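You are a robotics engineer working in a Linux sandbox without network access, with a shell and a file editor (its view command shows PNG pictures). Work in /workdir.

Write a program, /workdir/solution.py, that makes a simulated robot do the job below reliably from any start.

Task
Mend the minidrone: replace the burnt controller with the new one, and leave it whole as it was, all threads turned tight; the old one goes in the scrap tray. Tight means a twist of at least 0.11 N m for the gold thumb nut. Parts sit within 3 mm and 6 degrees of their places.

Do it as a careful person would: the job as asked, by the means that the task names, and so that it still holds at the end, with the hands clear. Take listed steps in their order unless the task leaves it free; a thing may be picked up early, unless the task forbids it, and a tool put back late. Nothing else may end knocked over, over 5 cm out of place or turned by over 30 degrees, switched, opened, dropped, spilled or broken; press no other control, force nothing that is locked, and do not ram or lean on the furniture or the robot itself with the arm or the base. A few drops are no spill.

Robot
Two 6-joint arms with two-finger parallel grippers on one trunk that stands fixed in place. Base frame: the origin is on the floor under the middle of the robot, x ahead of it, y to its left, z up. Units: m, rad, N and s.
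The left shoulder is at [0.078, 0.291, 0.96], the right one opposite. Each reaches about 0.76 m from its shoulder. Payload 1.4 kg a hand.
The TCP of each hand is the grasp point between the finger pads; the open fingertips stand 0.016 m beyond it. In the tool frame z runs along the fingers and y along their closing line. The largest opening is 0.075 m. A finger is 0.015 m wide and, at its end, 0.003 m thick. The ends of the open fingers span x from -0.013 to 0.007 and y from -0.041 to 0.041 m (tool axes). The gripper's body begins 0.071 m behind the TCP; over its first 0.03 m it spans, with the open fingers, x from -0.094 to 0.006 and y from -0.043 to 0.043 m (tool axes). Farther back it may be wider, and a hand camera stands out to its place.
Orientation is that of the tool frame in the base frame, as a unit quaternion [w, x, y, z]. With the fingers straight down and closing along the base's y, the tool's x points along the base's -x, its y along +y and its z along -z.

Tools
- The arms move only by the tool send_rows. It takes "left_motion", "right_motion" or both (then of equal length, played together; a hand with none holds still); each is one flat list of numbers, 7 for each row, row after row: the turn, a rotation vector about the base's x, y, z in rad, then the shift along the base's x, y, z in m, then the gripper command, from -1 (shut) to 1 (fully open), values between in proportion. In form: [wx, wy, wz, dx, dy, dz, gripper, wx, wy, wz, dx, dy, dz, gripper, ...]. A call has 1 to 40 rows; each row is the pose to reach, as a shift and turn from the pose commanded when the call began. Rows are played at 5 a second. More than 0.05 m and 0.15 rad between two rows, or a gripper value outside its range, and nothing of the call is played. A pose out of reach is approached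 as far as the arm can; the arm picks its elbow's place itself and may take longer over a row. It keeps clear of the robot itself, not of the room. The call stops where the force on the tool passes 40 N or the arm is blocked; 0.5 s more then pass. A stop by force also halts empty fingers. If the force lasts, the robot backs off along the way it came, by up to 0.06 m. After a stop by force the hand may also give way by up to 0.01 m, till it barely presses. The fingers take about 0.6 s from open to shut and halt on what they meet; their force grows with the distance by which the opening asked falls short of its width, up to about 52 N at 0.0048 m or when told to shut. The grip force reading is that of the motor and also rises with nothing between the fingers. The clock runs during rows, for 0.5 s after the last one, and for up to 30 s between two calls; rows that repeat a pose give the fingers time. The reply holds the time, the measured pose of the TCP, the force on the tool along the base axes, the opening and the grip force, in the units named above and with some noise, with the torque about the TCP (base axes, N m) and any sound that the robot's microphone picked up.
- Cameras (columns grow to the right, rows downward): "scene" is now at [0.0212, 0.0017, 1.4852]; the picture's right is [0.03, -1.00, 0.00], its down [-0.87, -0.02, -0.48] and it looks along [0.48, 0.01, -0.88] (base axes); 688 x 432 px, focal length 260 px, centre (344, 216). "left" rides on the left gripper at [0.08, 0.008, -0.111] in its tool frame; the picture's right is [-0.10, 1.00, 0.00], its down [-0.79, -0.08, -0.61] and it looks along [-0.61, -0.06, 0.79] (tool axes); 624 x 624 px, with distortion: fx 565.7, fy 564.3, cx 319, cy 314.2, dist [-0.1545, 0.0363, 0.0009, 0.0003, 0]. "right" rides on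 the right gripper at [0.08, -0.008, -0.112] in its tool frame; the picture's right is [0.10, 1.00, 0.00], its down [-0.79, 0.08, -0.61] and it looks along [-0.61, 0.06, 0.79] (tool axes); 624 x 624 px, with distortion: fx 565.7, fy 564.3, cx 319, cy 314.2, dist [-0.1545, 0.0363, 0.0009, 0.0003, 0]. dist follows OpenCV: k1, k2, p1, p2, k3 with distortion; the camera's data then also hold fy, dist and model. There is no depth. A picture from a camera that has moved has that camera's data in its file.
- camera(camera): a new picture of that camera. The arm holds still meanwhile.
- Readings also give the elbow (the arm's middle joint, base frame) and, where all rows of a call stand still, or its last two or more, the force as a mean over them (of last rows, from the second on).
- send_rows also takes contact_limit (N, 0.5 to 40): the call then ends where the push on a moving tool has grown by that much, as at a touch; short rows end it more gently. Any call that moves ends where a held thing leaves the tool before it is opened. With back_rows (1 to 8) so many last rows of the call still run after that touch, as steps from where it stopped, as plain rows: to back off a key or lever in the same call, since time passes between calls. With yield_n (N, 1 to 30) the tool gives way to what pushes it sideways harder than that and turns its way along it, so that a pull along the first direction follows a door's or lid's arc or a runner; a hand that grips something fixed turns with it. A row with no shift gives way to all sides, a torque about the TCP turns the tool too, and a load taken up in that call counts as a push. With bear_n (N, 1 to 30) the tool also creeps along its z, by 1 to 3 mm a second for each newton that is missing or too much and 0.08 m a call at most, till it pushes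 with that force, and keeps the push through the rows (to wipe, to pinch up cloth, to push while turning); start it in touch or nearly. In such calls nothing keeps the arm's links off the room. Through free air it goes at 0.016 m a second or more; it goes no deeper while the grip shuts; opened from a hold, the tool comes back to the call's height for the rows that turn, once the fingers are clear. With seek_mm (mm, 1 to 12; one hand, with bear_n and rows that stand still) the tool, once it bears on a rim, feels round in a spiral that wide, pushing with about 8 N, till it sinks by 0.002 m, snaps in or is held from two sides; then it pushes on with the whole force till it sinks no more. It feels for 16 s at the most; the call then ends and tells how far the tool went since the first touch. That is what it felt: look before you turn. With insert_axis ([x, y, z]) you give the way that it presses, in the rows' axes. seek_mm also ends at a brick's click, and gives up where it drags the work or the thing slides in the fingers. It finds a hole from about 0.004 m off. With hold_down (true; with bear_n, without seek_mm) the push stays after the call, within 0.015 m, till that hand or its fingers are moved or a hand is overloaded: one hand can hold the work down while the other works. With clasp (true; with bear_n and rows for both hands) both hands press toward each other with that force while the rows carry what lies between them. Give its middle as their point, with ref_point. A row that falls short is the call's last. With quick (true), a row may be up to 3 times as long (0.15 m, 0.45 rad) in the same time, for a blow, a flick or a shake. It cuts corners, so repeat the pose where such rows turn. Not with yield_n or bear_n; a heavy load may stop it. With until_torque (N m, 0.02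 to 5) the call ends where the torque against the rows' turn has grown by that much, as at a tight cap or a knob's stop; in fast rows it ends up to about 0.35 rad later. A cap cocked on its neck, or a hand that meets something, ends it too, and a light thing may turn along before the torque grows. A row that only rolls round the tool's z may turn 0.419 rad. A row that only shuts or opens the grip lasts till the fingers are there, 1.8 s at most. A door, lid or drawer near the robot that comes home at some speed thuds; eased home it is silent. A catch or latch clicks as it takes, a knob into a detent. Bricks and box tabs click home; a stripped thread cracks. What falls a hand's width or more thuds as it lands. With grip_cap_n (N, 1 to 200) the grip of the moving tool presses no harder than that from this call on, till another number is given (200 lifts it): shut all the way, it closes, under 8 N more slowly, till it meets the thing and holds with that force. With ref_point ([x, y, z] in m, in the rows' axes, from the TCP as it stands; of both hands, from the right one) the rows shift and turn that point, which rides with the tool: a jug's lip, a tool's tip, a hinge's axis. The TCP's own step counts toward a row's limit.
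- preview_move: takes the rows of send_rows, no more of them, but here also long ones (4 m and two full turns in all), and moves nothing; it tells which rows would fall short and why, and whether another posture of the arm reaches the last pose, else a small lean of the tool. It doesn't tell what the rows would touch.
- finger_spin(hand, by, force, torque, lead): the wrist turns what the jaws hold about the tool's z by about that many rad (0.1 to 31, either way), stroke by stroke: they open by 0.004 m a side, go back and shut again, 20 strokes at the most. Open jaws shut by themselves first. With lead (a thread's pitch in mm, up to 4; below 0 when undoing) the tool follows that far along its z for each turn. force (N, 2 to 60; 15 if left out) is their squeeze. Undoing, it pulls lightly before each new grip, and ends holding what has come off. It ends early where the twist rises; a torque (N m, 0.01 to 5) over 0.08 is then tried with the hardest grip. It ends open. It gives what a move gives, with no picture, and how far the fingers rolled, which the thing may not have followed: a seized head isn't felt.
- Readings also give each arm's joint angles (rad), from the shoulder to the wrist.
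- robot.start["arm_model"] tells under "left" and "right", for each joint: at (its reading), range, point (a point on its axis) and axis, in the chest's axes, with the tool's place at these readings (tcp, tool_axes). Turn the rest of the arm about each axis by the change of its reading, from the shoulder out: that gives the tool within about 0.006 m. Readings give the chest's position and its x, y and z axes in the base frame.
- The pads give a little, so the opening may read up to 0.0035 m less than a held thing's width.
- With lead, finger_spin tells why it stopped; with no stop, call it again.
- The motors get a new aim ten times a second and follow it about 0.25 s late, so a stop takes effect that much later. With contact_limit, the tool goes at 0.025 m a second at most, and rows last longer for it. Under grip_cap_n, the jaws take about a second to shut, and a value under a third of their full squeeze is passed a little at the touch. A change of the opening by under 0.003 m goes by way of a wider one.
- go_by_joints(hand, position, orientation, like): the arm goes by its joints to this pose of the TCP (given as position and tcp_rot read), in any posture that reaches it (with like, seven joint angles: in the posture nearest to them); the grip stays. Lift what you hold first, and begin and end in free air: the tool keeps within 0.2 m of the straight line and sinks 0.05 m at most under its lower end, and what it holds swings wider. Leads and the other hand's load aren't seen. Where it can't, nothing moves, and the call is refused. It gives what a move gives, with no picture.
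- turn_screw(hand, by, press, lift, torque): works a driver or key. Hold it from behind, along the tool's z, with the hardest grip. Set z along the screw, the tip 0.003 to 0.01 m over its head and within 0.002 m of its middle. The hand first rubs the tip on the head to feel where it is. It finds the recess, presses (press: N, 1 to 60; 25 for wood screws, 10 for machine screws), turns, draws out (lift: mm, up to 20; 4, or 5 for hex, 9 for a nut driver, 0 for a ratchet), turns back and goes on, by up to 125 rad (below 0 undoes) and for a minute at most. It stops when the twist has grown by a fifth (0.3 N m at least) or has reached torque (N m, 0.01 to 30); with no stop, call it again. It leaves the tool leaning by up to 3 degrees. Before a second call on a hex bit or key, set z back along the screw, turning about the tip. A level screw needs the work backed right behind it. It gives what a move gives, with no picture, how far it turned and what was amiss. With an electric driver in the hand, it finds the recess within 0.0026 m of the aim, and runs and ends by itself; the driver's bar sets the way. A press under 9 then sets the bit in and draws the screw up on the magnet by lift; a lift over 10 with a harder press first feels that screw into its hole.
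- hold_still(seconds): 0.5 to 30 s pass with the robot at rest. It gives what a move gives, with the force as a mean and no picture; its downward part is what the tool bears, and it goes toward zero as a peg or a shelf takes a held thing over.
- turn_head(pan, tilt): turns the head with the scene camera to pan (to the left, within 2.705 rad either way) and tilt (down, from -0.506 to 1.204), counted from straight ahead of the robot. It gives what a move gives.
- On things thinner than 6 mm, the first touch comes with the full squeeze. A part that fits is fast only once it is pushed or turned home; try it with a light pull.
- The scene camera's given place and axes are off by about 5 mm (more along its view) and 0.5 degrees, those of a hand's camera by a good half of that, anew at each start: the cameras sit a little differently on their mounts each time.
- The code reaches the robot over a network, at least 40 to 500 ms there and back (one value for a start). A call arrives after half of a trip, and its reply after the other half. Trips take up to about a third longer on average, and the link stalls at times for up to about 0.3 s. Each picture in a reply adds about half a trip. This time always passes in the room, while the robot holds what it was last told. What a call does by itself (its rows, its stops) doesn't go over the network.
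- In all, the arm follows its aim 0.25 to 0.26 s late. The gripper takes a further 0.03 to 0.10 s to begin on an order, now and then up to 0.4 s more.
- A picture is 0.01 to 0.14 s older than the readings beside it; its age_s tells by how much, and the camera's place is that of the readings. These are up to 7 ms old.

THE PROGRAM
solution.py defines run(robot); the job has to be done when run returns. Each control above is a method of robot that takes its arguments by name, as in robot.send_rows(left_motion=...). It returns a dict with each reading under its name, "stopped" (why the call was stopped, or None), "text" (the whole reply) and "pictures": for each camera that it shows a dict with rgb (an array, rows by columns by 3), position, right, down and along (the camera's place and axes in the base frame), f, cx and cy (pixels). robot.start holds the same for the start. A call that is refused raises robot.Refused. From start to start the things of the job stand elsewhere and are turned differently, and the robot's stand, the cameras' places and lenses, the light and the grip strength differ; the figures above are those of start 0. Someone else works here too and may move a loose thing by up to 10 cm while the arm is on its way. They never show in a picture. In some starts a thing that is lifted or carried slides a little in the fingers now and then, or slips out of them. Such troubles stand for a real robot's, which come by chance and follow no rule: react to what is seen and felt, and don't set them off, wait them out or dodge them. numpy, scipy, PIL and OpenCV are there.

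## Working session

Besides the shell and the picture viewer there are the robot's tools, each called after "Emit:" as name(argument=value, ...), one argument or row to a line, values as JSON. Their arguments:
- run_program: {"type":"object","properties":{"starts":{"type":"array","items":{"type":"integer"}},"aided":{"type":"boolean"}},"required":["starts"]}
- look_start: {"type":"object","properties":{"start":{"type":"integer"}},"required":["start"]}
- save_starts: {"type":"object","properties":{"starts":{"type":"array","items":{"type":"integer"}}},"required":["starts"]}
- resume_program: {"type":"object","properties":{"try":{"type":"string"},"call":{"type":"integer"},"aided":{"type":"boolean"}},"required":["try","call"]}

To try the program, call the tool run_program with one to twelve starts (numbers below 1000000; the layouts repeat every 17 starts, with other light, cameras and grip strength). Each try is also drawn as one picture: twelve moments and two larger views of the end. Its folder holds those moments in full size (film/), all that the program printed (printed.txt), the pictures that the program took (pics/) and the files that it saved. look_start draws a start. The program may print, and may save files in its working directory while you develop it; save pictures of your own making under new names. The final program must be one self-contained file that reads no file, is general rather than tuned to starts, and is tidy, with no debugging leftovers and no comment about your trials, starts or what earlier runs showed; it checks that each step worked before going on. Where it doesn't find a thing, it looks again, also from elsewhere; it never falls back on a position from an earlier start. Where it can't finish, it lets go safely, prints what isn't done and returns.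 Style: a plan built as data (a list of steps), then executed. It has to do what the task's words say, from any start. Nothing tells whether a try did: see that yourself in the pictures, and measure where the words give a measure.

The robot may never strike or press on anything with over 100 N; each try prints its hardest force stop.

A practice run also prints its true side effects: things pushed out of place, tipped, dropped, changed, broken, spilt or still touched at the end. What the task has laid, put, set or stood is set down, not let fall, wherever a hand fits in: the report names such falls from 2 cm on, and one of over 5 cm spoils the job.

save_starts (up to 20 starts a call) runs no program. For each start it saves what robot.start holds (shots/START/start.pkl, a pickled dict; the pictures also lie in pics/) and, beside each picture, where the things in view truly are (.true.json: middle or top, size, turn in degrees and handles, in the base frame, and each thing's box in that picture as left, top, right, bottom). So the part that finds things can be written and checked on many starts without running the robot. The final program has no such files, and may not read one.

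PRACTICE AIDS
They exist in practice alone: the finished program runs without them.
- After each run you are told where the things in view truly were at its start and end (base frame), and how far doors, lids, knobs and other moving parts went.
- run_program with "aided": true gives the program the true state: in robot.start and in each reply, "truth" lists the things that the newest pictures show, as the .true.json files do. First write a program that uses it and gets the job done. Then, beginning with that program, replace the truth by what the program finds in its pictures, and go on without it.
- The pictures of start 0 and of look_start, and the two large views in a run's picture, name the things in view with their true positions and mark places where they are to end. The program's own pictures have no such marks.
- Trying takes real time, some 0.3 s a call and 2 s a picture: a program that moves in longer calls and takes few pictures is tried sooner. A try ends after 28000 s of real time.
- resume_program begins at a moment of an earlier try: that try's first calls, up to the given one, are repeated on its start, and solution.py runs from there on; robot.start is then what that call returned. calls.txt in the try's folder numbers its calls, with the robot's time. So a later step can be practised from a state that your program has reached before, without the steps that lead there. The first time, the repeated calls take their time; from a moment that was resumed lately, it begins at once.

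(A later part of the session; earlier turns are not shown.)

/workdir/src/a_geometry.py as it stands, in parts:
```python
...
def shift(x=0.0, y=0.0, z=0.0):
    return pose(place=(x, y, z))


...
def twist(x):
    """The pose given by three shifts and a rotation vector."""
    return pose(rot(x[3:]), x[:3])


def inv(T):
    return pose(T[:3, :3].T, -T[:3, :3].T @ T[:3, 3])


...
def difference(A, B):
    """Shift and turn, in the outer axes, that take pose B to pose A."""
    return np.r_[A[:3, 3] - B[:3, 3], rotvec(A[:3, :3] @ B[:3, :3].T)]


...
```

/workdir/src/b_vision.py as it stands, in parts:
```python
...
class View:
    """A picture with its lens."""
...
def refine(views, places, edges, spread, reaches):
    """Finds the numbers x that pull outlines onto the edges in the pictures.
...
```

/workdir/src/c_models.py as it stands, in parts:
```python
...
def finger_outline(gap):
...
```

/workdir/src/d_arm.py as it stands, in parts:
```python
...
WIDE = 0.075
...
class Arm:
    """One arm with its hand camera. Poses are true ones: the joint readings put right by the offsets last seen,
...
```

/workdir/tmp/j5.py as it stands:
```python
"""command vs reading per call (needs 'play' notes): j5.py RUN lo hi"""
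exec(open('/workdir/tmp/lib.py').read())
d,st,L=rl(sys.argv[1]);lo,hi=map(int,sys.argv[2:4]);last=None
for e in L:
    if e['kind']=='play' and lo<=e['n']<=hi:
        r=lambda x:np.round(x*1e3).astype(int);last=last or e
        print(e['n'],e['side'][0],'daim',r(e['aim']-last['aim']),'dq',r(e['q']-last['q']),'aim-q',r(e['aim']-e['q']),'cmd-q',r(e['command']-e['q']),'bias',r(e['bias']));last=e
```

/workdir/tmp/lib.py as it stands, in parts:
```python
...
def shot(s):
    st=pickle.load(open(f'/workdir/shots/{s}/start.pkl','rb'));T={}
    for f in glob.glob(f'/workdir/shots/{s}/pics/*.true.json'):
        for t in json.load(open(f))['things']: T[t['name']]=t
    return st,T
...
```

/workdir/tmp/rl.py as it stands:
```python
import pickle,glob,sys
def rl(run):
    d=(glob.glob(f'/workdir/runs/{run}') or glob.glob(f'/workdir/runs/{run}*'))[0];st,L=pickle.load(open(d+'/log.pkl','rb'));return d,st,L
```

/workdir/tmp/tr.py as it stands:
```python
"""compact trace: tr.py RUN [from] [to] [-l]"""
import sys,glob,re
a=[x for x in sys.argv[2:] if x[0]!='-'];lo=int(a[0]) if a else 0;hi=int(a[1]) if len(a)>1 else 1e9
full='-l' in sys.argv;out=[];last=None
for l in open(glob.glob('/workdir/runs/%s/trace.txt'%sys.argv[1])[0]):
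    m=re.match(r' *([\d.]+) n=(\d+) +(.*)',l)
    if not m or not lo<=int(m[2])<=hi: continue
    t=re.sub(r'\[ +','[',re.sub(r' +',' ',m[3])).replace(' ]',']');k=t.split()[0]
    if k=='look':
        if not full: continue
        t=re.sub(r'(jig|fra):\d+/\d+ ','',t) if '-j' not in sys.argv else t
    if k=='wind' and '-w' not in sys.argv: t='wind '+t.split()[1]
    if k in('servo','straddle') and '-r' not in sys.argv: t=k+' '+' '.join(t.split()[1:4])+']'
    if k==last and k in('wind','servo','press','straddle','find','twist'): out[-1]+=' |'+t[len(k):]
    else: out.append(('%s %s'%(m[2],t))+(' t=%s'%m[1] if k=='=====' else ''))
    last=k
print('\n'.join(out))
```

View /workdir/tmp/a.png

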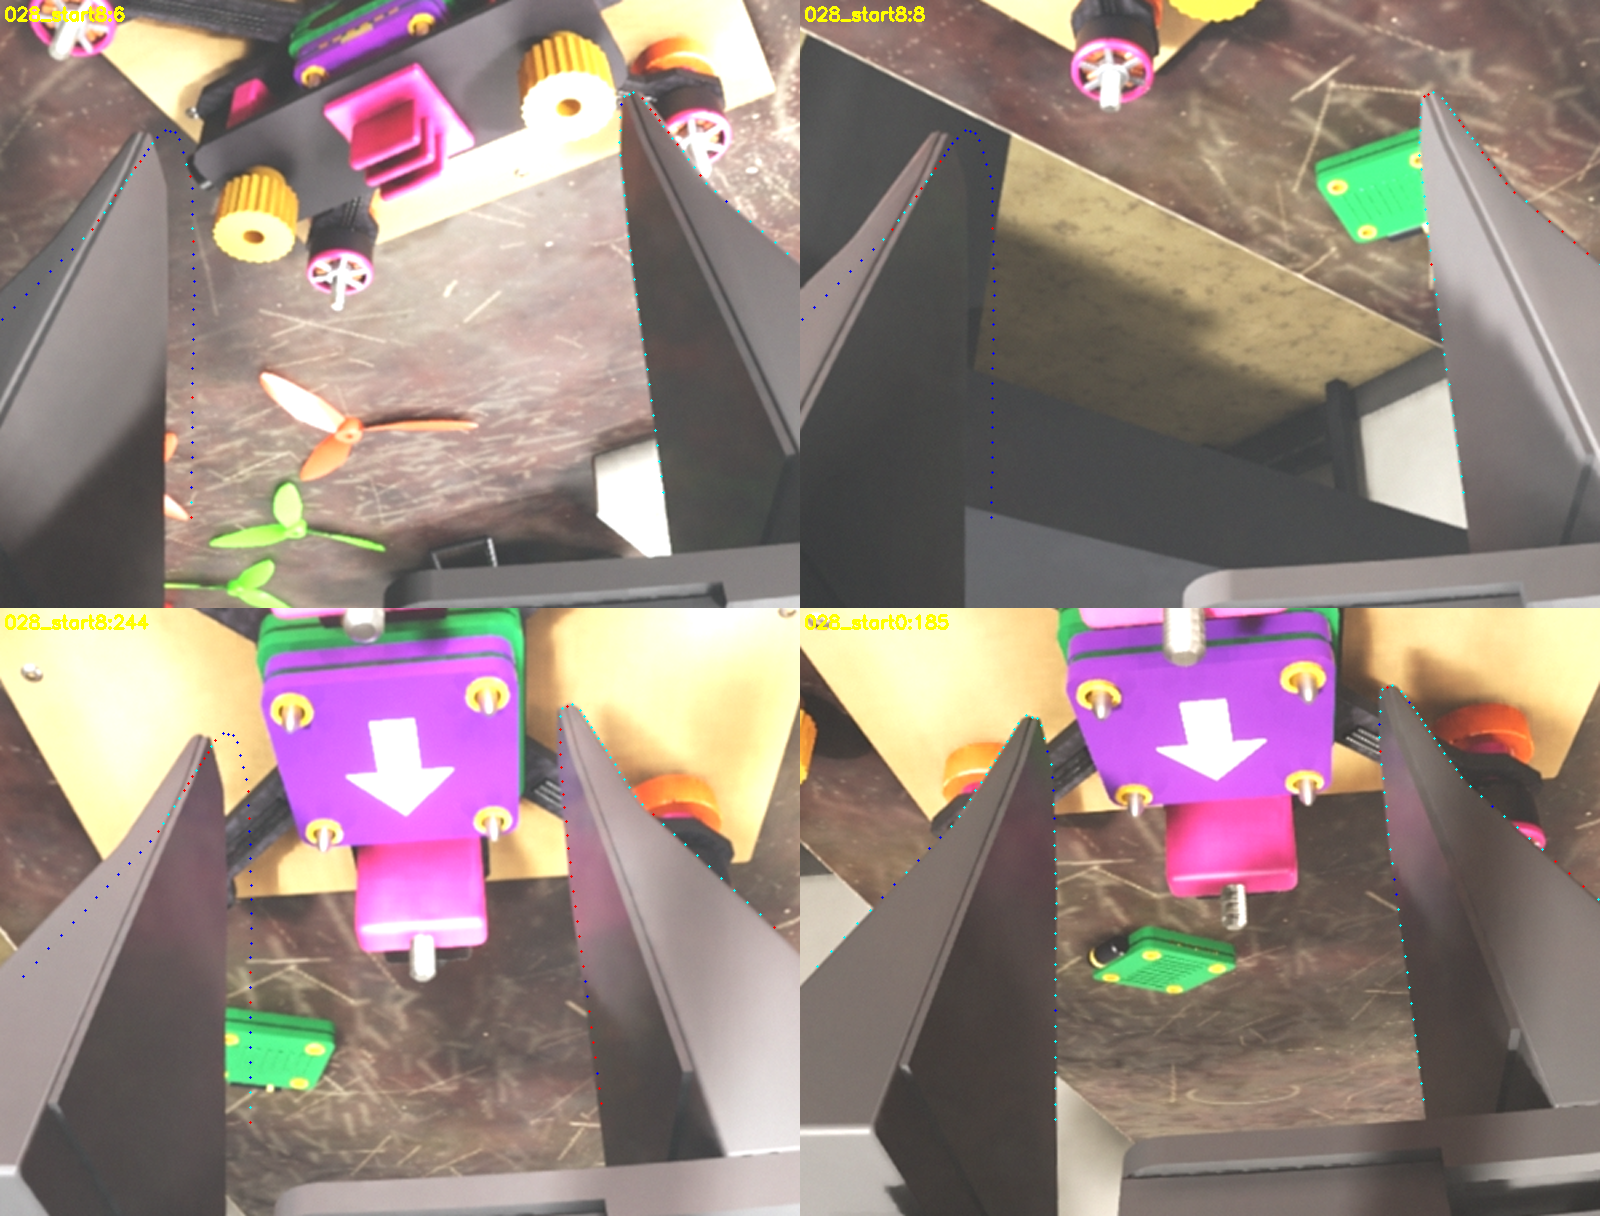

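```bash
cd /workdir; cat > tmp/fc2.py <<'E'
exec(open('/workdir/tmp/lib.py').read())
import time,itertools,os
def cal(views,given,starts):
    outlines=[finger_outline(WIDE)]*len(views);res=[]
    for s,reaches in starts:
        C=shift(*s)@inv(given)
        x,counts=refine(views,lambda x:[C@twist(x)]*len(views),lambda poses:outlines,[.003]*6,reaches)
        res.append((counts[:,0].sum()/counts[:,1].sum(),inv(C@twist(x))))
    return res
OLD=[((0,0,0),(24,18,12,8,6,4,3,2,2))]
NEW=[(s,(14,10,6,4,3,2)) for s in itertools.product((-.003,0,.003),(-.003,0,.003),(-.005,0,.005))]
for s in range(17):
    st,T=shot(s)
    for side in('left','right'):
        class R: start=st
        a=Arm(R,side);v=View(st['pictures'][side]);t=time.time()
        o=cal([v],a.given_mount,OLD)[0];n=cal([v],a.given_mount,NEW);b=max(n,key=lambda r:r[0])
        good=sum(np.abs(difference(r[1],b[1])[:3]).max()<.0007 for r in n)
        print(s,side[0],v.focal,'old %.2f'%o[0],np.round(difference(o[1],a.given_mount)[:3]*1e3,1),'new %.2f'%b[0],np.round(difference(b[1],a.given_mount)*1e3,1),good,'%.1fs'%(time.time()-t))
E
python3 tmp/fc2.py
```

```text
0 l [565.7 564.3] old 0.97 [-0.4 -0.3  0.7] new 0.98 [-0.4 -0.3  0.7  1.  -0.7  0.6] 14 0.3s
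0 r [565.7 564.3] old 0.94 [ 1.8 -2.4 -1.6] new 0.94 [ 1.8 -2.4 -1.6  1.6  0.8 -0. ] 14 0.3s
1 l [565.7 564.3] old 0.82 [ 3.9 -1.6 -3.7] new 0.83 [ 3.9 -1.6 -3.7  0.1  1.2  1.1] 9 0.3s
1 r [565.7 564.3] old 0.91 [ 5.5 -1.7 -6.1] new 0.91 [ 5.5 -1.7 -6.2  0.7 -0.4 -1.3] 9 0.3s
2 l [565.7 564.3] old 0.81 [-2.9 -2.5  2. ] new 0.84 [-2.9 -2.5  2.  -0.9 -0.5  0.9] 11 0.3s
2 r [565.7 564.3] old 0.95 [-1.  -2.2 -0.9] new 0.95 [-1.  -2.2 -0.9 -0.3 -1.8 -0.4] 16 0.3s
3 l [565.7 564.3] old 0.77 [ 1.4  0.3 -0.1] new 0.77 [ 1.4  0.3 -0.1  2.7  0.4 -0.5] 11 0.3s
3 r [565.7 564.3] old 0.62 [ 3.6  1.5 -1.9] new 0.63 [ 3.6  1.5 -2.  -0.8 -0.3  0.5] 9 0.3s
4 l [565.7 564.3] old 0.83 [0.4 0.4 0. ] new 0.83 [ 0.4  0.5  0.  -2.1 -2.   3.5] 10 0.3s
4 r [565.7 564.3] old 0.75 [-1.9  1.2  3. ] new 0.75 [-1.9  1.2  3.  -1.2 -0.7  0.4] 18 0.3s
5 l [565.7 564.3] old 0.98 [-1.3  0.9  0.8] new 0.98 [-1.3  0.9  0.8 -0.2 -1.1  0.7] 15 0.3s
5 r [565.7 564.3] old 0.85 [ 3.   0.3 -6. ] new 0.86 [ 3.1  0.3 -6.   0.5 -1.2  0.6] 14 0.3s
6 l [565.7 564.3] old 0.97 [-3.9  1.1  0.8] new 0.97 [-3.9  1.1  0.8 -1.1 -1.7  1.8] 10 0.3s
6 r [565.7 564.3] old 0.94 [ 1.4 -3.  -2.2] new 0.94 [ 1.4 -3.  -2.1  2.1 -1.   0.8] 14 0.3s
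7 l [565.7 564.3] old 0.96 [ 3.9 -0.3 -1.2] new 0.96 [ 3.9 -0.3 -1.2  2.5  1.1 -2. ] 8 0.3s
7 r [565.7 564.3] old 0.94 [-2.5  0.4  1.7] new 0.94 [-2.5  0.4  1.7  0.3  1.1 -1.4] 17 0.3s
8 l [565.7 564.3] old 0.90 [-3.1  5.   5.9] new 0.90 [-3.1  5.   5.9  1.9  2.3 -2.3] 3 0.3s
8 r [565.7 564.3] old 0.93 [-0.1  0.1  1.3] new 0.93 [-0.1  0.1  1.3 -2.  -1.   2.8] 17 0.3s
9 l [565.7 564.3] old 0.89 [ 0.3 -0.7 -1.8] new 0.90 [ 0.4 -0.7 -1.8  0.5  1.2 -0.5] 13 0.3s
9 r [565.7 564.3] old 0.93 [ 1.1  0.9 -3.7] new 0.93 [ 1.1  0.9 -3.7 -2.6  0.9  2.2] 17 0.3s
10 l [565.7 564.3] old 0.94 [-4.   1.   3.8] new 0.94 [-4.1  1.   3.8  1.4  1.1 -2. ] 12 0.3s
10 r [565.7 564.3] old 0.92 [ 1.8  0.6 -4.1] new 0.92 [ 1.8  0.6 -4.1  2.  -1.  -1. ] 15 0.3s
11 l [565.7 564.3] old 0.96 [ 1.3  2.2 -0.5] new 0.96 [ 1.3  2.3 -0.5  2.5  2.8 -2. ] 13 0.3s
11 r [565.7 564.3] old 0.77 [-3.7 -0.4 -0.9] new 0.77 [-3.6 -0.4 -0.9 -2.   0.5  3.1] 11 0.3s
12 l [565.7 564.3] old 0.93 [ 0.2 -0.2  1.2] new 0.97 [ 0.1 -0.2  1.3  3.2 -0.1 -0.5] 13 0.3s
12 r [565.7 564.3] old 0.75 [-5.8  0.8  5.6] new 0.75 [-5.8  0.8  5.6  0.9  1.3 -1.9] 4 0.3s
13 l [565.7 564.3] old 1.00 [ 3.5 -0.5 -1.9] new 1.00 [ 3.5 -0.5 -1.9 -2.2 -0.1  2.1] 15 0.3s
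13 r [565.7 564.3] old 0.95 [-0.2 -3.   1.1] new 0.95 [-0.2 -3.   1.2 -4.2 -0.5  3.6] 14 0.3s
14 l [565.7 564.3] old 0.85 [-0.1  2.6 -1.9] new 0.85 [-0.1  2.6 -1.9  3.1  2.2 -2.9] 14 0.3s
14 r [565.7 564.3] old 0.79 [ 0.5  0.1 -0.2] new 0.79 [ 0.5  0.1 -0.2 -2.1  2.1  1.7] 15 0.3s
15 l [565.7 564.3] old 0.90 [ 0.1 -0.1  1.2] new 0.93 [ 0.1 -0.1  1.2  1.1  2.3  1. ] 13 0.3s
15 r [565.7 564.3] old 0.92 [ 0.6 -1.3  1. ] new 0.92 [ 0.6 -1.3  1.  -0.8 -1.6  2. ] 15 0.2s
16 l [565.7 564.3] old 0.88 [-0.6 -1.  -4.9] new 0.89 [-0.6 -1.  -4.9  0.9  0.8 -0.3] 11 0.2s
16 r [565.7 564.3] old 0.73 [ 3.7 -0.2 -1.4] new 0.73 [ 3.8 -0.3 -1.5 -2.7 -0.6  0.9] 10 0.2s
```

```bash
cd /workdir; python3 tmp/tr.py 028_start4 0 22 -l -j -r| cut -c1-250; python3 tmp/j5.py 028_start4 5 21; python3 tmp/tr.py 028_start4 148 228 -l -j -r| cut -c1-250; python3 tmp/j5.py 028_start4 149 228 | cut -c1-200
```

```text
0 ===== survey t=0.0
4 ===== make_room new controller t=8.2
4 ===== make_room canopy t=8.2
4 ===== make_room flight board t=8.2
4 ===== unscrew first nut t=8.2
4 stroke left [0.5 -1.46 0.54]
6 find jig False 0.71 -0.02
6 look jig jig:125/128 fra:108/204 bur:14/25 fli:47/57 can:33/91 fir:69/70 sec:58/64 jump [6.5 -1.3 -0.7]
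8 look jig jig:54/54 fra:64/89 bur:0/1 fli:3/4 can:37/45 fir:59/70 sec:0/0 jump [-0.9 -1.6 -0.1]
10 look jig jig:67/68 fra:68/97 bur:0/0 fli:10/10 can:54/86 fir:59/70 sec:4/4 jump [1.4 1.7 -0.7]
10 servo [3.8 1.6 1.3 -0.3 -7.1 3.5]
12 look jig jig:71/74 fra:67/93 bur:10/12 fli:14/14 can:53/90 fir:60/70 sec:23/30 jump [-0.3 0.6 -0.2]
12 servo [-5.4 2.9 -10. 7.9 28.1 3.4]
14 look jig jig:63/64 fra:70/96 bur:2/7 fli:8/8 can:58/81 fir:59/70 sec:0/0 jump [-0.1 -0. 0.3]
14 servo [0.5 -0.1 7.5 -9.3 -8.8 0.]
16 look jig jig:69/70 fra:68/95 bur:0/9 fli:10/10 can:56/86 fir:59/70 sec:1/1 jump [0.2 -0.1 0.]
16 servo [-0.2 0.5 -0.4 3.8 1. -1.5]
20 look jig jig:71/72 fra:68/95 bur:1/11 fli:13/13 can:62/92 fir:59/70 sec:21/30 jump [0.1 0.4 -0.]
20 straddle [-0.9 0.8 -0. 3.9 1.2 -1.1]
22 look jig jig:64/68 fra:64/95 bur:0/11 fli:8/12 can:49/92 fir:59/70 sec:19/20 jump [-1.3 -2. 0.7]
22 wind 0.15
5 l daim [0 0 0 0 0 0] dq [0 0 0 0 0 0] aim-q [ -1 -10  11  -6   1  -5] cmd-q [ 7 18 -4 10 17 10] bias [0 0 0 0 0 0]
7 l daim [   2  117 -163  -24 -412 -994] dq [   2   98 -133  -47 -406 -994] aim-q [ -1   9 -19  18  -5  -4] cmd-q [ -9  37 -34  34 -21 -19] bias [0 0 0 0 0 0]
9 l daim [  -5  -10  137 -130   -5   -3] dq [  -9    1  107 -110  -16  -11] aim-q [ 3 -2 11 -2  6  3] cmd-q [ 3 -2 11 -2  6  3] bias [0 0 0 0 0 0]
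11 l daim [ 2 -5  6 -3 -8 -1] dq [ 4  1 39 -7 -2  5] aim-q [  1  -8 -21   2   0  -3] cmd-q [  2  -9 -14   1   3  -1] bias [ 2 -1  7 -1  4  2]
13 l daim [ 2  1 -2  0  3  1] dq [  1 -18 -29  10   2  -2] aim-q [ 1 11  6 -8  1  0] cmd-q [ 3  5  0 -8  5  0] bias [ 2 -6 -6  0  3  0]
15 l daim [ 1  4 -6  4  4  1] dq [ 2 15  0 -1  7 -2] aim-q [ 0  0  0 -2 -1  2] cmd-q [ 3  0 -2 -7  3  2] bias [ 3  1 -2 -5  4  0]
17 l daim [  0   2  37 -39  -1   0] dq [ -2   1  38 -37   0   0] aim-q [ 1  0 -1 -5 -2  2] cmd-q [  0  14  12 -27  -9   3] bias [ 3  0 -2 -6  3  1]
18 l daim [  0   2  11 -12   0   0] dq [  1   2  14 -18   0   1] aim-q [ 0  0 -4  0 -2  1] cmd-q [ -1  27   9 -22  -9   2] bias [ 3  0 -2 -6  3  1]
19 l daim [ 0  0  4  0  2 -1] dq [ 1 -2  0  1  0 -1] aim-q [-1  2  0 -1  0  1] cmd-q [ 1  2 -2 -8  3  2] bias [ 3  0 -2 -6  3  1]
21 l daim [ 1  1 -4  0 -2  1] dq [  1   1   3 -16   2   5] aim-q [-1  1 -7 15 -5 -3] cmd-q [ -6  30 -24  24 -18 -17] bias [ 2  1 -2 -7  3  2]
148 look second nut sec:62/70 jump [0. -0. -2.1]
148 ===== set_aside canopy t=367.1
148 route canopy left [-104. 144. 0.] -0.0 -1.57
150 look jig jig:96/97 fra:76/120 bur:3/21 fli:19/29 can:77/119 jump [-0.5 0.4 -0.4]
152 look jig jig:89/92 fra:103/180 bur:3/17 fli:11/28 can:83/116 jump [0.2 2.6 -1.]
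152 servo [-2.9 3.9 -1.6 -0.9 23.2 3.6]
154 look jig jig:89/92 fra:102/172 bur:4/17 fli:12/28 can:88/119 jump [0.8 -0.4 0.3]
154 servo [-1.3 1. -1.2 -2.3 5.3 -5.5]
158 look jig jig:84/84 fra:107/174 bur:4/16 fli:8/11 can:76/104 jump [1.6 -0. 1.7]
158 straddle [0.4 0.2 -4.4 -3.2 -0.9 -5.2]
161 look jig jig:90/92 fra:89/160 bur:3/17 fli:12/28 can:91/120 jump [-1.4 0.3 -1.6]
161 servo [-1.3 -0.2 0.6 1. 1.3 -3.2]
165 look jig jig:84/84 fra:108/173 bur:3/17 fli:9/12 can:77/107 jump [-0.5 -1.2 0.1]
165 straddle [0.2 -0.8 -2.5 0.2 -2.2 -3.]
168 look jig jig:90/92 fra:103/178 bur:2/17 fli:13/28 can:92/121 jump [0.2 0.9 -0.5]
168 servo [-0.6 1. -1.8 -0.6 4.8 3.9]
172 look jig jig:84/84 fra:107/174 bur:4/16 fli:9/11 can:72/102 jump [0.7 0.3 0.4]
172 straddle [0.3 -0.7 -4.6 -1. 3.1 1.8]
175 look jig jig:85/90 fra:91/157 bur:3/17 fli:12/28 can:91/121 jump [-0.7 -0.4 0.]
175 servo [-0.9 -0.9 0.3 1.1 -0.1 -3.]
179 look jig jig:86/88 fra:96/167 bur:4/18 fli:10/16 can:89/119 jump [0.8 -1.5 1.8]
179 straddle [3.8 -2.4 7.4 -4.5 -17.3 -1.9]
180 TROUBLE the fingers do not get round the canopy straddle:1144 < pick:1160 < fetch:1182 < set_aside:1360
180 truth [('canopy', [0.0, 0.0, 62.0], -90.0, 0)]
182 route canopy left [-104. 144. 0.] -0.0 -1.57
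184 look jig jig:95/96 fra:72/116 bur:3/21 fli:17/29 can:76/115 jump [-1.5 -0.6 -1.2]
186 look jig jig:87/90 fra:109/186 bur:3/17 fli:14/28 can:90/119 jump [0.9 2.6 -0.4]
186 servo [0.4 4.2 -0.2 -0.1 6.3 8.4]
188 look jig jig:87/90 fra:94/168 bur:2/17 fli:11/28 can:91/121 jump [-0. -0.2 -0.1]
188 servo [-0.6 0.1 -1.3 2.4 2.3 -1.2]
192 look jig jig:85/86 fra:104/176 bur:4/17 fli:11/13 can:76/106 jump [-0.1 -0.2 -0.1]
192 straddle [2.5 -1.1 -1.7 -0.9 -8.2 -0.7]
195 look jig jig:93/96 fra:100/177 bur:3/17 fli:13/26 can:87/117 jump [-0.4 -0.3 -0.1]
195 servo [-1.5 0.6 -2.7 4. 8.3 -1.1]
197 look jig jig:93/94 fra:77/137 bur:4/18 fli:10/17 can:91/118 jump [0.4 0.9 0.3]
197 servo [8.5 -3. 9.5 -14. -40.4 3.1]
199 look jig jig:92/94 fra:96/169 bur:3/17 fli:10/26 can:90/117 jump [-0. -0.1 -0.3]
199 servo [-3.7 0.4 -2.4 5.4 16. -4.5]
201 look jig jig:90/94 fra:99/177 bur:5/17 fli:12/26 can:89/119 jump [0.1 0.1 0.1]
201 servo [-1.1 0.6 -3.1 1. 9.8 -1.]
203 look jig jig:88/92 fra:82/144 bur:4/18 fli:11/17 can:97/125 jump [1.1 -0.8 1.9]
203 servo [4.4 -1.3 6.3 -9. -21.6 -0.7]
207 look jig jig:84/87 fra:106/177 bur:3/17 fli:9/12 can:79/109 jump [-1.8 -0.8 -1.6]
207 straddle [-2.3 1.2 -1.8 4.4 11. -0.9]
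210 look jig jig:87/90 fra:98/169 bur:2/17 fli:12/28 can:92/122 jump [0.4 1.3 -0.1]
210 servo [0.8 1.1 1.5 0.6 -4.5 6.4]
214 look jig jig:84/87 fra:112/180 bur:4/16 fli:9/20 can:75/104 jump [0.1 -0.1 0.1]
214 straddle [-2.1 2. -2.8 6.5 9.5 6.7]
217 look jig jig:86/89 fra:101/177 bur:5/17 fli:11/27 can:87/116 jump [1.3 0.1 0.8]
217 servo [-0.8 1. -5.8 3. 8.5 2.3]
219 look jig jig:87/90 fra:87/148 bur:4/18 fli:14/21 can:93/125 jump [0.8 -0.7 1.4]
219 servo [3. -1.9 1.4 -4.4 -9.8 -0.8]
221 look jig jig:92/94 fra:98/168 bur:3/19 fli:13/26 can:83/116 jump [-2.4 0.8 -2.3]
221 servo [-3.6 1. 0.1 3.1 10.3 0.1]
223 look jig jig:88/90 fra:99/166 bur:4/17 fli:12/28 can:92/120 jump [0.1 -0.6 0.2]
223 servo [-0.4 0.4 0.1 -1.1 0.3 -2.]
227 look jig jig:84/86 fra:107/177 bur:2/17 fli:8/13 can:74/107 jump [-0.4 -0.8 -0.4]
227 straddle [0.3 0.1 0.1 -0.7 -0.5 -1.8]
228 gap 0.015
149 l daim [0 0 0 0 0 0] dq [0 0 0 0 0 0] aim-q [ 0 -2  7 -9 -3  3] cmd-q [ -7  27 -13  15 -21 -15] bias [ 0  1 -5  8 -1 -3]
151 l daim [   1  -35  184 -151    0   -1] dq [  -2  -32  184 -141  -11    0] aim-q [  2  -5   7 -19   7   3] cmd-q [  3  -4   3 -11   6   0] bias [ 0  1 -5  8 -1 -3]
153 l daim [ 6 -4  4 -6  2  1] dq [  6 -14  27 -27   5  -4] aim-q [  2   5 -16   2   4   8] cmd-q [  4   3 -16  -1   7   6] bias [ 2 -2  0 -4  3 -1]
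155 l daim [  0  -5  49 -43   1   0] dq [  1   0   5 -19   1   0] aim-q [  1   0  28 -22   4   8] cmd-q [  3 -27  33 -40  13   6] bias [  3   1 -10  -2   6   3]
156 l daim [  0   1  43 -45   0   0] dq [  1   1  68 -56   0   1] aim-q [  1   1   4 -11   4   7] cmd-q [  3 -15   9 -29  12   6] bias [  3   1 -10  -2   6   3]
157 l daim [-1 -1 -4 11 -4 -7] dq [ 0  0  0  0 -1  0] aim-q [0 0 0 0 1 0] cmd-q [  3   1 -10  -2   6   3] bias [  3   1 -10  -2   6   3]
159 l daim [  0   0 -56  55  -1   0] dq [  0  -2 -47  37  -1  -1] aim-q [ 0  2 -8 18  1  1] cmd-q [  4   2 -33  32   1   4] bias [  3   1 -10  -2   6   3]
160 l daim [  2   1 -19  18   3   7] dq [  3   0 -30  39   6   5] aim-q [-1  3  3 -3 -1  2] cmd-q [ 2  4 -7 -5  5  5] bias [  3   1 -10  -2   6   3]
162 l daim [  0   0  33 -38   1   0] dq [ -1   1  23 -31   1   0] aim-q [ -1   2  14 -10  -1   2] cmd-q [  0   4  20 -30  10   3] bias [ 2  3 -8 -4  5  4]
163 l daim [  0   1  32 -32   0   0] dq [ -1   2  40 -39   1   0] aim-q [ 0  0  5 -4 -2  2] cmd-q [  1   7  12 -24   9   4] bias [ 2  3 -8 -4  5  4]
164 l daim [ 0  0 -5  4  2 -2] dq [ 0  0  0 -1 -1  1] aim-q [ 0  0  0  1  1 -1] cmd-q [ 3  3 -8 -3  6  4] bias [ 2  3 -8 -4  5  4]
166 l daim [  0   0 -57  56  -1   1] dq [  1  -2 -74  52  -1   0] aim-q [-1  3 17  4  1  0] cmd-q [-1 10 -6 17 -2  9] bias [ 2  3 -8 -4  5  4]
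167 l daim [ -2   0 -10  12  -1   1] dq [-3  5  9 16 -2  4] aim-q [ 0 -1 -2  0  2 -2] cmd-q [  3   1 -11  -4   7   2] bias [ 2  3 -8 -4  5  4]
169 l daim [  2  -1  39 -38   0   0] dq [  2   1   9 -20   0   0] aim-q [  0  -3  28 -18   2  -2] cmd-q [ 10  -5  33 -38   8   4] bias [  3   2 -10  -4   6   3]
170 l daim [  0   1  36 -37   0   0] dq [  2   2  54 -48  -1   0] aim-q [-2 -5 10 -6  2 -3] cmd-q [  8  -1  16 -27   9   3] bias [  3   2 -10  -4   6   3]
171 l daim [  2   5 -10   6  -2   3] dq [-1 -1  2  0  0  0] aim-q [ 1  1 -2  0  0  0] cmd-q [  3   3 -12  -4   6   3] bias [  3   2 -10  -4   6   3]
173 l daim [ -1  -1 -54  55   0   0] dq [ -4  -2 -61  48   0   0] aim-q [4 3 4 8 0 0] cmd-q [  0  -2 -20  20   5   0] bias [  3   2 -10  -4   6   3]
174 l daim [ 0 -6 -6 11  2 -3] dq [ 5  0 -9 24  4 -3] aim-q [-1 -3  7 -5 -2  0] cmd-q [  1  -2  -2 -10   4   3] bias [  3   2 -10  -4   6   3]
176 l daim [ -1   4  32 -35   1   1] dq [ -4   4  38 -35   1   0] aim-q [ 2 -3  1 -6 -2  0] cmd-q [ -4  25  11 -29  13   8] bias [ 2  0 -5 -7  5  3]
177 l daim [  0   0  11 -11   0   0] dq [ 0  1  0 -7  0  0] aim-q [ 2 -4 12 -9 -2  0] cmd-q [ -4  24  22 -33  13   8] bias [ 2  0 -5 -7  5  3]
178 l daim [ -2   4 -12   9   2   0] dq [ 2 -2 -9 -2 -2  0] aim-q [-2  2  9  2  2  0] cmd-q [ 0  1  3 -5  6  4] bias [ 2  0 -5 -7  5  3]
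180 l daim [  2   4 -74  58  -2   0] dq [  4   3 -77  44  -1   0] aim-q [-4  2 11 17  1  0] cmd-q [ 5 30 -9 25 -7 -1] bias [ 2  0 -5 -7  5  3]
181 l daim [  4  -2 -11 -17  -1   0] dq [-1  1 -1  1  1  0] aim-q [ 1 -1  1 -1 -1  0] cmd-q [ 2 -1 -5 -8  3  3] bias [ 2  0 -5 -7  5  3]
182 l daim [  -1   21 -105   84    1    0] dq [ -5  15 -97  59   0  -2] aim-q [ 5  5 -8 25  0  2] cmd-q [  0  33 -28  33  15   5] bias [ 2  0 -5 -7  5  3]
183 l daim [ -6  11 -33  69  -2   0] dq [ -1  26 -64  95  -1   2] aim-q [  0 -10  24  -1  -1   0] cmd-q [-6 18  4  7 -6  0] bias [ 2  0 -5 -7  5  3]
185 l daim [  -3  -29  170 -143    0    0] dq [  -5  -41  198 -144   -3    0] aim-q [ 3  3 -4 -1  1  0] cmd-q [ 4  3 -9 -8  6  3] bias [ 2  0 -5 -7  5  3]
187 l daim [ 6 -5  8 -6  1  0] dq [ 9 -2  8 -9  3  0] aim-q [ 0  0 -5  2 -1  0] cmd-q [  3   2 -13  -6   4   4] bias [ 3  2 -8 -8  5  3]
189 l daim [  0  -3  45 -43   0   0] dq [ -2   0  23 -34  -1   1] aim-q [ 1 -3 17 -7  0 -1] cmd-q [  1 -27  21 -29   3   4] bias [  3   2 -11  -7   5   3]
190 l daim [  0   0  27 -28   0   0] dq [  0   1  30 -30   0   0] aim-q [ 1 -3 15 -4 -1 -1] cmd-q [  1 -25  19 -27   2   4] bias [  3   2 -11  -7   5   3]
191 l daim [ -1   3 -15   4   1   1] dq [ 1  1  2 -3  1 -1] aim-q [-1 -1 -2  3 -1  1] cmd-q [  2   0 -12  -3   4   4] bias [  3   2 -11  -7   5   3]
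193 l daim [  1   3 -58  54   1  -1] dq [  1   3 -80  51   0  -1] aim-q [-1 -1 21  7  0  1] cmd-q [ 7 26 -5 16 11 -3] bias [  3   2 -11  -7   5   3]
194 l daim [-1 -5  2 11 -2  0] dq [-3  0 22 20 -1  1] aim-q [ 0 -6  1 -3 -1  0] cmd-q [  3  -4 -10 -10   4   4] bias [  3   2 -11  -7   5   3]
196 l daim [-1  1 -2  0  0  1] dq [  1  -7 -30 -12   0   5] aim-q [-2  3 28  9 -1 -4] cmd-q [ 2  1 18  1  3  0] bias [  3  -2 -10  -8   4   4]
198 l daim [ 2  4 -7  6 -1  1] dq [ 2  8 27 24 -1 -5] aim-q [-2 -1 -6 -8  0  2] cmd-q [  0  -1   1 -11   3   4] bias [ 2  0  7 -3  3  1]
200 l daim [ 1 -3  5 -4  1  1] dq [-2  3 -2 -9 -2  1] aim-q [ 1 -7  1 -4  3  2] cmd-q [  2  -8   4 -12   6   4] bias [ 1 -1  3 -8  3  3]
202 l daim [ 0 -1  2 -1  0  0] dq [ -1 -12  -6  -8   2   0] aim-q [2 4 8 3 1 2] cmd-q [ 3 -1 12 -7  6  6] bias [  1  -5   3 -10   5   4]
204 l daim [ -1   0  48 -40   0  -1] dq [ -3   3  58 -35  -1   0] aim-q [ 4  1 -2 -2  2  2] cmd-q [ -1  -6  21 -26   4   2] bias [ 3 -2  8 -9  5  5]
205 l daim [  0   0  16 -16   0   0] dq [  0   0  12 -12   0   0] aim-q [ 4  1  1 -5  2  2] cmd-q [ -1  -7  25 -30   4   2] bias [ 3 -2  8 -9  5  5]
206 l daim [-4 -1 -1  5 -2 -2] dq [ 1  0  3 -1  0  0] aim-q [-1  0 -3  1  0  0] cmd-q [ 2 -3  6 -7  6  5] bias [ 3 -2  8 -9  5  5]
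208 l daim [  1   2 -56  56   0   0] dq [  4  -2 -54  42   0   0] aim-q [-4  4 -5 15  0  0] cmd-q [  4  18 -11  22   2   7] bias [ 3 -2  8 -9  5  5]
209 l daim [ 1 -2 -3 -8  0  1] dq [-3 -2 -7  6  2  5] aim-q [-1  4 -1  2 -3 -4] cmd-q [ 2  1  8 -7  3  1] bias [ 3 -2  8 -9  5  5]
211 l daim [  3   0  40 -39   0   0] dq [  2   2  32 -30   1   1] aim-q [ 0  2  7 -7 -3 -5] cmd-q [  9  -2  30 -31   3  -4] bias [ 2  0  8 -8  4  3]
212 l daim [  0   0  26 -26   0   0] dq [  0   1  35 -25   0  -1] aim-q [ 0  1 -2 -8 -3 -4] cmd-q [  9  -2  21 -32   3  -2] bias [ 2  0  8 -8  4  3]
213 l daim [ 0 -1  2  8  3  4] dq [-1  0  1 -1  0  1] aim-q [ 1  0 -1  1  0 -1] cmd-q [ 3  0  7 -7  4  2] bias [ 2  0  8 -8  4  3]
215 l daim [ -1   1 -56  56   0   1] dq [ -4  -1 -46  36   0   0] aim-q [  4   3 -11  20   0   0] cmd-q [ -2   8 -18  29   1   7] bias [ 2  0  8 -8  4  3]
216 l daim [  1   2 -14   2  -3  -5] dq [  5  11 -12  16  -2  -4] aim-q [  0  -6 -14   6  -1  -2] cmd-q [ 2 -7 -5 -1  3  1] bias [ 2  0  8 -8  4  3]
218 l daim [1 0 3 2 1 1] dq [  2   1 -25   9   1  -2] aim-q [-1 -8 14 -1  0  1] cmd-q [  1 -12  14  -5   3   2] bias [ 2 -4  0 -4  3  1]
220 l daim [ 0  1  3  1  1 -1] dq [ -1 -14  22   4  -1   1] aim-q [ 0  7 -4 -4  2 -1] cmd-q [ 2 -1  5 -8  5  1] bias [ 2 -9  9 -4  3  2]
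222 l daim [ -1   2 -12   0  -1   0] dq [-2  4 -6 -8  0 -3] aim-q [  2   5 -10   4   1   3] cmd-q [ 3  1 -4 -3  5  4] bias [ 2 -4  6 -7  4  1]
224 l daim [ -1  -4  48 -43   1   0] dq [ -2   0  34 -34   2   0] aim-q [ 3  1  4 -5  0  2] cmd-q [ -2 -28  19 -26   8   4] bias [ 3 -1  0 -4  4  3]
225 l daim [  0   0  22 -22   0   0] dq [ -1  -1  19 -21   0   0] aim-q [ 4  2  6 -6  0  2] cmd-q [ -1 -26  22 -27   9   4] bias [ 3 -1  0 -4  4  3]
226 l daim [-4 -2 -6  6  0 -2] dq [ 1  1  0 -1 -2  0] aim-q [-1 -1  0  1  2  0] cmd-q [ 2 -2  0 -4  6  3] bias [ 3 -1  0 -4  4  3]
228 l daim [ 1  1  0 -1 -2  0] dq [ 1 -1  0  0  0 -1] aim-q [-1  1  0  0  0  1] cmd-q [ 1 -1  0 -5  4  3] bias [ 3 -1  0 -4  4  3]
```

```bash
cd /workdir; cat > tmp/j8.py <<'E'
"""settle statistics and trailing per joint: j8.py RUN..."""
exec(open('/workdir/tmp/lib.py').read())
for run in sys.argv[1:]:
    d,st,L=rl(run);calls={e['n']:e for e in L if e['kind']=='call'};last={};S={};M={}
    for e in L:
        if e['kind']!='play' or e['n'] not in calls: continue
        c=calls[e['n']];k=[k for k in c['kw'] if 'motion' in k][0];n=len(c['kw'][k])//7;s=e['side']
        if n==13 and 'quick' not in c['kw'] and np.abs(e['command']-e['aim']-e['bias']).max()<1e-6: S.setdefault(s,[]).append(e['aim']-e['q'])
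        elif s in last:
            dq=e['q']-last[s]['q'];M.setdefault(s,[]).append(np.where(np.abs(dq)>.02,(e['command']-e['q'])*np.sign(dq),np.nan))
        last[s]=e
    for s in S:
        a=np.array(S[s])*1e3;m=np.array(M[s])*1e3
        print(run,s[0],len(a),'settle rms',np.round(np.sqrt((a**2).mean(0)),1),'trail med',np.round(np.nanmedian(m,0)),'p90',np.round(np.nanpercentile(m,90,0)),'p10',np.round(np.nanpercentile(m,10,0)))
E
python3 tmp/j8.py 028_start{0,2,4,5,6,7,8,12} 027_start1 021_start4 021_start13 2>/dev/null
```

```text
028_start0 l 26 settle rms [1.6 3.9 7.  5.1 2.7 2.7] trail med [ 7. 27. 16. 21. 16. 12.] p90 [10. 42. 30. 33. 24. 16.] p10 [  4.   8. -10.  -6.  10.   7.]
028_start0 r 4 settle rms [1.7 2.8 4.7 3.5 4.1 4. ] trail med [ 6. 27.  9. 19. 17. 14.] p90 [ 9. 36. 22. 25. 19. 16.] p10 [  2. -19. -20. -21.   2.   6.]
028_start2 l 9 settle rms [1.2 4.7 9.2 7.6 2.4 3.7] trail med [ 6. 21. 13. 20. 15. 13.] p90 [ 7. 30. 22. 27. 19. 17.] p10 [  3. -18. -18.  -1.  -6. -14.]
028_start2 r 9 settle rms [1.3 4.8 2.8 1.8 3.9 2.1] trail med [ 6. 20. 15. 16. 15. 14.] p90 [ 8. 31. 21. 21. 17. 17.] p10 [  4. -20. -11.  11. -12.  12.]
028_start4 l 35 settle rms [1.3 4.9 9.9 5.6 2.7 2.6] trail med [ 7. 22. 16. 23. 18. 14.] p90 [ 9. 39. 29. 31. 24. 19.] p10 [  5. -32.  -2.   4.   8.  11.]
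028_start5 l 110 settle rms [1.9 3.6 6.4 4.5 3.4 3.2] trail med [ 5. 24. 11. 16. 15. 15.] p90 [10. 31. 26. 27. 21. 20.] p10 [  2. -15. -20. -21.  -9.  10.]
028_start5 r 22 settle rms [1.9 4.6 6.6 5.7 1.9 3.3] trail med [ 6. 25.  9. 20. 13. 10.] p90 [ 7. 36. 20. 25. 16. 15.] p10 [  1.  -1. -15. -21.  -8.  -3.]
028_start6 r 9 settle rms [1.2 5.3 6.3 6.2 4.4 3.4] trail med [ 7. 28. 12. 19. 19. 17.] p90 [ 9. 38. 30. 28. 22. 22.] p10 [  3. -25.  -6. -16.  -6.  13.]
028_start7 r 11 settle rms [1.5 3.3 6.1 6.5 3.8 2.5] trail med [ 5. 21.  9. 19. -5. 14.] p90 [ 9. 38. 20. 24. 15. 19.] p10 [  3. -18. -22. -15. -14.  10.]
028_start7 l 36 settle rms [1.3 3.9 6.1 4.7 3.2 2.9] trail med [ 5. 25. 17. 20. 15. 14.] p90 [ 7. 36. 27. 28. 19. 17.] p10 [  2. -15. -10. -13.  -3.  11.]
028_start8 l 20 settle rms [2.6 4.5 7.  5.3 7.4 3.3] trail med [ 9. 20.  8.  8.  2.  2.] p90 [13. 30. 29. 29. 11. 25.] p10 [  -2.  -65.  -23.  -29.  -20. -137.]
028_start12 l 9 settle rms [2.4 3.3 5.  5.8 7.2 3.5] trail med [ 7. 24. 14. 20. 17. 15.] p90 [ 9. 40. 22. 27. 19. 18.] p10 [  5. -14. -11.  16. -11.  13.]
028_start12 r 7 settle rms [2.2 2.8 4.8 5.  2.8 2.1] trail med [ 9. 22. 14. 22. 16. 11.] p90 [ 9. 28. 25. 26. 23. 13.] p10 [  5.  18. -15.  -7.  15.   8.]
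027_start1 r 7 settle rms [1.8 3.7 3.5 1.7 2.5 2.3] trail med [ 5. 25. 16. 19. 16. 26.] p90 [ 6. 30. 25. 23. 18. 33.] p10 [  5.   0.   0.  13. -11.  18.]
027_start1 l 4 settle rms [1.4 2.1 5.5 3.  3.1 3.3] trail med [ 6. 26. 17. 19. 18. 28.] p90 [ 9. 36. 25. 33. 24. 35.] p10 [  5. -15. -10.  10.  15.  16.]
```

```bash
cd /workdir; python3 tmp/tr.py 028_start5 200 500 | cut -c1-250 | head -90; python3 tmp/tr.py 028_start7 230 600 | cut -c1-250 | head -90
```

```text
201 in the tray [-0.3 -0.7 7.1] 0.896
201 ===== fit new controller t=458.1
204 find new controller False 0.85 -0.0
204 way round [0. 80. -1. -0.]
204 route new controller right [0. 160. 0.] -3.14 0.79
208 servo [-0.7 -3.5 0.7] | [-1.8 -0.5 -0.9] | [-0.6 -0.1 -1.3]
216 straddle [0.2 0. 0.7]
217 gap 0.042
218 set down new controller [0. 160.] -3.14 room 32.0
220 press 14.6 13.9 | 9.6 9.6 | 4.6 5.1 | -0.4 -0.2 | -5.4 -0.5 | -10.4 -1.2
231 find new controller False 0.91 -0.0
231 way round [84. 0. 1. -0.]
231 route new controller right [-0. 0. 26.] 0.0 -1.56
235 servo [0.2 1.3 -0.1]
239 straddle [1.1 0.3 0.6]
240 gap 0.042
245 servo [-0. 0.9 2.5] | [-0.6 0.4 -0.5] | [-1.5 -0.3 -0.9] | [-1.5 -0.9 -2.3] | [1.8 1.8 0.1] | [0.2 -1.5 -2.5]
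256 press 18.0 17.4 | 13.0 16.5 | 8.0 11.4 | 3.0 4.6 | -2.0 2.3 | -7.0 -0.7
263 offered [0.6 0.7 2.]
268 servo [0.1 -0.2 3.] | [-0.1 0.4 3.2] | [0.9 0.7 0.9] | [1. -0.8 -1.7] | [-1. 0.4 0.5] | [-0.4 -0.1 0.8]
279 press 21.3 24.1 | 16.3 15.6 | 11.3 12.1 | 6.3 6.2 | 1.3 1.6 | -3.7 -0.8
286 offered [0.5 0.4 0.1]
289 seated [-0.5 -0.2 0.3 -0.1 2.4 0.3] 0.802
289 ===== fit flight board t=616.0
291 find flight board False 0.94 0.01
291 way round [73. -1. -70. 1.]
291 route flight board right [-0. -0. 35.] 0.01 2.35
295 servo [1.5 -3.1 -1.8] | [0.2 -0.8 -0.8]
301 straddle [0.4 -0.5 0.1]
302 gap 0.039
307 servo [0.4 2.4 4.] | [-0.3 0.4 0.1]
310 press 11.6 15.9 | 6.6 2.4 | 1.6 1.5 | -3.4 -1.0
315 offered [0.5 0.7 0.]
318 seated [-0.6 -0.5 0. -3.6 -0.9 1.5] 0.933
318 ===== fit canopy t=669.1
321 find canopy False 0.65 -0.0
321 route canopy left [0. -0. 52.] -3.14 -1.57
325 servo [1.1 1.1 1.8]
329 straddle [0.2 -0.4 1.4]
330 gap 0.015
335 servo [0.7 1.7 -1.9] | [-0.7 -0.7 -1.7] | [0.1 0.8 0.3] | [0. -0.3 0.6]
342 press 6.6 9.2 | 1.6 8.2
345 offered [-2.7 5.3 9.]
350 servo [-0.2 0.5 0.3]
351 press 6.3 10.6 | 1.3 9.4
354 offered [-2.5 3.8 9.6]
359 servo [0.9 2.5 -1.1] | [-0.6 -0.7 0.5] | [0.9 0.5 -0.6] | [1. 0.2 -1.] | [0.6 1.4 0.9] | [0. -1.8 1.4]
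370 press 7.4 10.4 | 2.4 8.4
373 offered [-1.5 5.1 8.9]
378 servo [-1.9 -1.3 0.] | [1.2 0.3 -1.] | [-1.4 0.6 -0.2] | [0.1 -2.5 1.] | [1.4 0.6 -0.4] | [0.2 1.5 -1.2]
389 press 4.8 8.6 | -0.2 7.7
392 offered [-2. 3.5 9.1]
393 TROUBLE the canopy does not go home fit:1421
393 truth [('canopy', [1.0, -7.0, 73.0], -89.0, 0)]
399 servo [0.3 -0.4 0.9]
400 press 6.9 10.2 | 1.9 8.5
403 offered [-1.5 1.8 9.]
408 refit canopy 0.421 0.545 [-0. -0. -0.1 -3.7 -6.3 -3.2]
408 servo [-0.2 2.1 -1.7] | [0.2 -0.4 -0.9] | [0.3 -0.1 1.2] | [-0.9 -0.2 -0.2] | [0. -0.4 1.4] | [1.1 1. -1.1]
419 press 4.9 8.4 | -0.1 8.3
422 offered [-1.7 0.2 9.]
427 servo [-1.4 0.9 -0.3] | [-1.3 -0.7 -0.7] | [0.6 -0.4 -1.1] | [1.8 0.9 3.4] | [0.5 0.1 -0.1]
436 press 5.9 8.4 | 0.9 8.0
439 offered [-2.1 2.1 8.9]
444 servo [-1.8 -1. -1.] | [-0.6 -0.7 -0.5]
448 refit canopy 0.489 0.488 [1.2 0.1 -0.3 6.8 111.7 5.6]
448 servo [0.4 2.6 -1.9] | [-1. -2.2 0.1] | [1.1 -0.3 0.2] | [0.6 1.1 -0.7]
455 press 5.3 9.5 | 0.3 7.9
458 offered [-2.4 2.4 8.9]
459 TROUBLE the canopy does not go home fit:1421
459 truth [('canopy', [2.0, -5.0, 74.0], -89.0, 0)]
465 servo [-0.6 -0.4 0.4] | [-0.8 0.5 -0.7] | [-0.3 0. 0.9]
470 press 6.9 9.2 | 1.9 8.4
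473 offered [-2.1 2.1 9.4]
478 servo [0.8 0.2 1.1] | [-0.5 0.1 -1.1] | [0.2 -1.5 1.4] | [0.8 0.3 -1.] | [-1.1 -0.7 0.2] | [-0.3 1.2 -0.6]
489 press 5.4 8.6 | 0.4 8.4
492 offered [-0.5 -0.4 9.6]
497 servo [0.6 -0.8 -0.5] | [0.7 1. -0.2]
230 press 10.4 10.5 | 5.4 5.8 | 0.4 0.4 | -4.6 -0.9
235 offered [0.4 -0.5 0.2]
238 seated [0.5 -0.5 0.1 2.8 -3.5 1.1] 0.879
238 ===== fit flight board t=542.4
240 find flight board False 0.92 0.0
240 way round [99. 0. -97. 0.]
240 route flight board left [1. -0. 35.] -0.01 -0.01
244 servo [2.5 -0.5 3.1] | [-1.7 1.4 -1.] | [1.4 0.2 1.3]
252 straddle [2. -1. 1.4]
253 gap 0.039
258 servo [0.7 0.2 0.2] | [0.4 0.4 -0.1]
261 press 11.4 11.2 | 6.4 5.4 | 1.4 0.5 | -3.6 -0.7
266 offered [0. -0.7 0.]
269 seated [0.1 -0.7 0. 0.2 -0.3 -1.1] 0.902
269 ===== fit canopy t=598.0
271 find canopy False 0.74 -0.0
271 route canopy left [1. -0. 52.] -0.01 -1.58
275 servo [0.5 -1.1 2.3]
279 straddle [0.2 -0.6 -0.1]
280 gap 0.015
285 servo [0.2 -0.3 -1.3] | [-1.6 0.6 -1.] | [1.2 0.5 -1.1] | [0.3 -0.5 0.1]
292 press 6.1 8.8 | 1.1 7.9
295 offered [0. -0.4 9.1]
300 servo [-0.3 0.2 0.5]
301 press 6.5 9.4 | 1.5 8.6
304 offered [1. -1.1 9.6]
309 servo [1.1 0.5 1.5] | [-0.4 -0.5 0.1]
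312 press 6.1 9.0 | 1.1 8.3
315 offered [0.1 -0.4 8.8]
320 servo [0.3 1.6 -1.6] | [0.5 0.4 1.7] | [-0.8 -0.3 -2.3] | [0.2 -0.7 -0.6] | [0.3 0.1 0.4]
329 press 6.4 8.3 | 1.4 7.2 | -3.6 7.1
333 offered [-0.2 -0.3 8.6]
334 TROUBLE the canopy does not go home fit:1421
334 truth [('canopy', [0.0, -3.0, 73.0], -90.0, 0)]
340 servo [1. 1.6 -0.] | [0.7 -0. 0.3]
344 refit canopy 0.493 0.61 [-0.5 -0. -0.1 -1.2 -38.3 -3.2]
344 servo [0.1 1.1 -0.5]
346 refit canopy 0.487 0.599 [1.9 0.1 -0.2 -3.4 129.4 0.5]
346 servo [0.2 -0.8 1.] | [-1.6 0.6 -2.1] | [1.3 -2.4 1.8]
351 press 7.8 8.8 | 2.8 2.5 | -2.2 0.0 | -7.2 -0.2
356 offered [-0.3 -0.2 1.1]
359 seated [-0.3 -0.3 0.1 -1.1 4.6 -0.4] 0.784
359 ===== screw_on first nut t=751.9
362 find first nut False 0.82 0.07
362 route first nut right [0. -42. 54.] 2.47 0.71
366 servo [1.6 -1.7 1.1] | [0.9 0.2 0.8]
372 straddle [0.5 0.1 1.5]
373 gap 0.018
378 servo [-0.2 0.2 -4.3] | [-0.6 0.3 -4.5] | [-0.7 0.4 -4.6] | [0.6 -0.5 -1.6] | [-0.9 0.4 -4.8] | [-0. -0.1 -3.1]
389 press 0.9 0.7 | -4.1 -0.6
392 offered [-1.4 0.9 3.7]
394 pulled 3.7 3.9 [-4.3 -2. 2.7]
400 wind 4.18
402 weak look 20 [[5.6187 77.]
402 weak look 90 [[36.8371 69.]
402 TROUBLE the jig is not where it was look:923 < wind:1250 < screw_on:1432
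402 truth [('gold t', [109.0, 22.0, 10.0], -89.0, 3), ('gold t', [6.0, -39.0, 71.0], -21.0, 4)]
406 weak look 60 [[58.9108 83.]
406 weak look 90 [[58.9108 83.]
406 TROUBLE the jig is not where it was look:923 < straddle:1132 < screw_on:1427
406 truth [('gold t', [109.0, 22.0, 10.0], -89.0, 3), ('gold t', [6.0, -39.0, 71.0], -21.0, 4)]
408 weak look 60 [[50. 83.]
408 weak look 90 [[50. 83.]
408 TROUBLE the jig is not where it was look:923 < straddle:1132 < screw_on:1427
408 truth [('gold t', [109.0, 22.0, 10.0], -89.0, 3), ('gold t', [6.0, -39.0, 71.0], -21.0, 4)]
410 weak look 60 [[55. 83.]
410 weak look 90 [[55. 83.]
410 TROUBLE the jig is not where it was look:923 < straddle:1132 < screw_on:1427
410 truth [('gold t', [109.0, 22.0, 10.0], -89.0, 3), ('gold t', [6.0, -39.0, 71.0], -21.0, 4)]
412 weak look 60 [[50.1607 82.]
412 weak look 90 [[50.1607 82.]
412 TROUBLE the jig is not where it was look:923 < straddle:1132 < screw_on:1427
412 truth [('gold t', [109.0, 22.0, 10.0], -89.0, 3), ('gold t', [6.0, -39.0, 71.0], -21.0, 4)]
413 UNDONE [('screw_on', 'first nut')]
```

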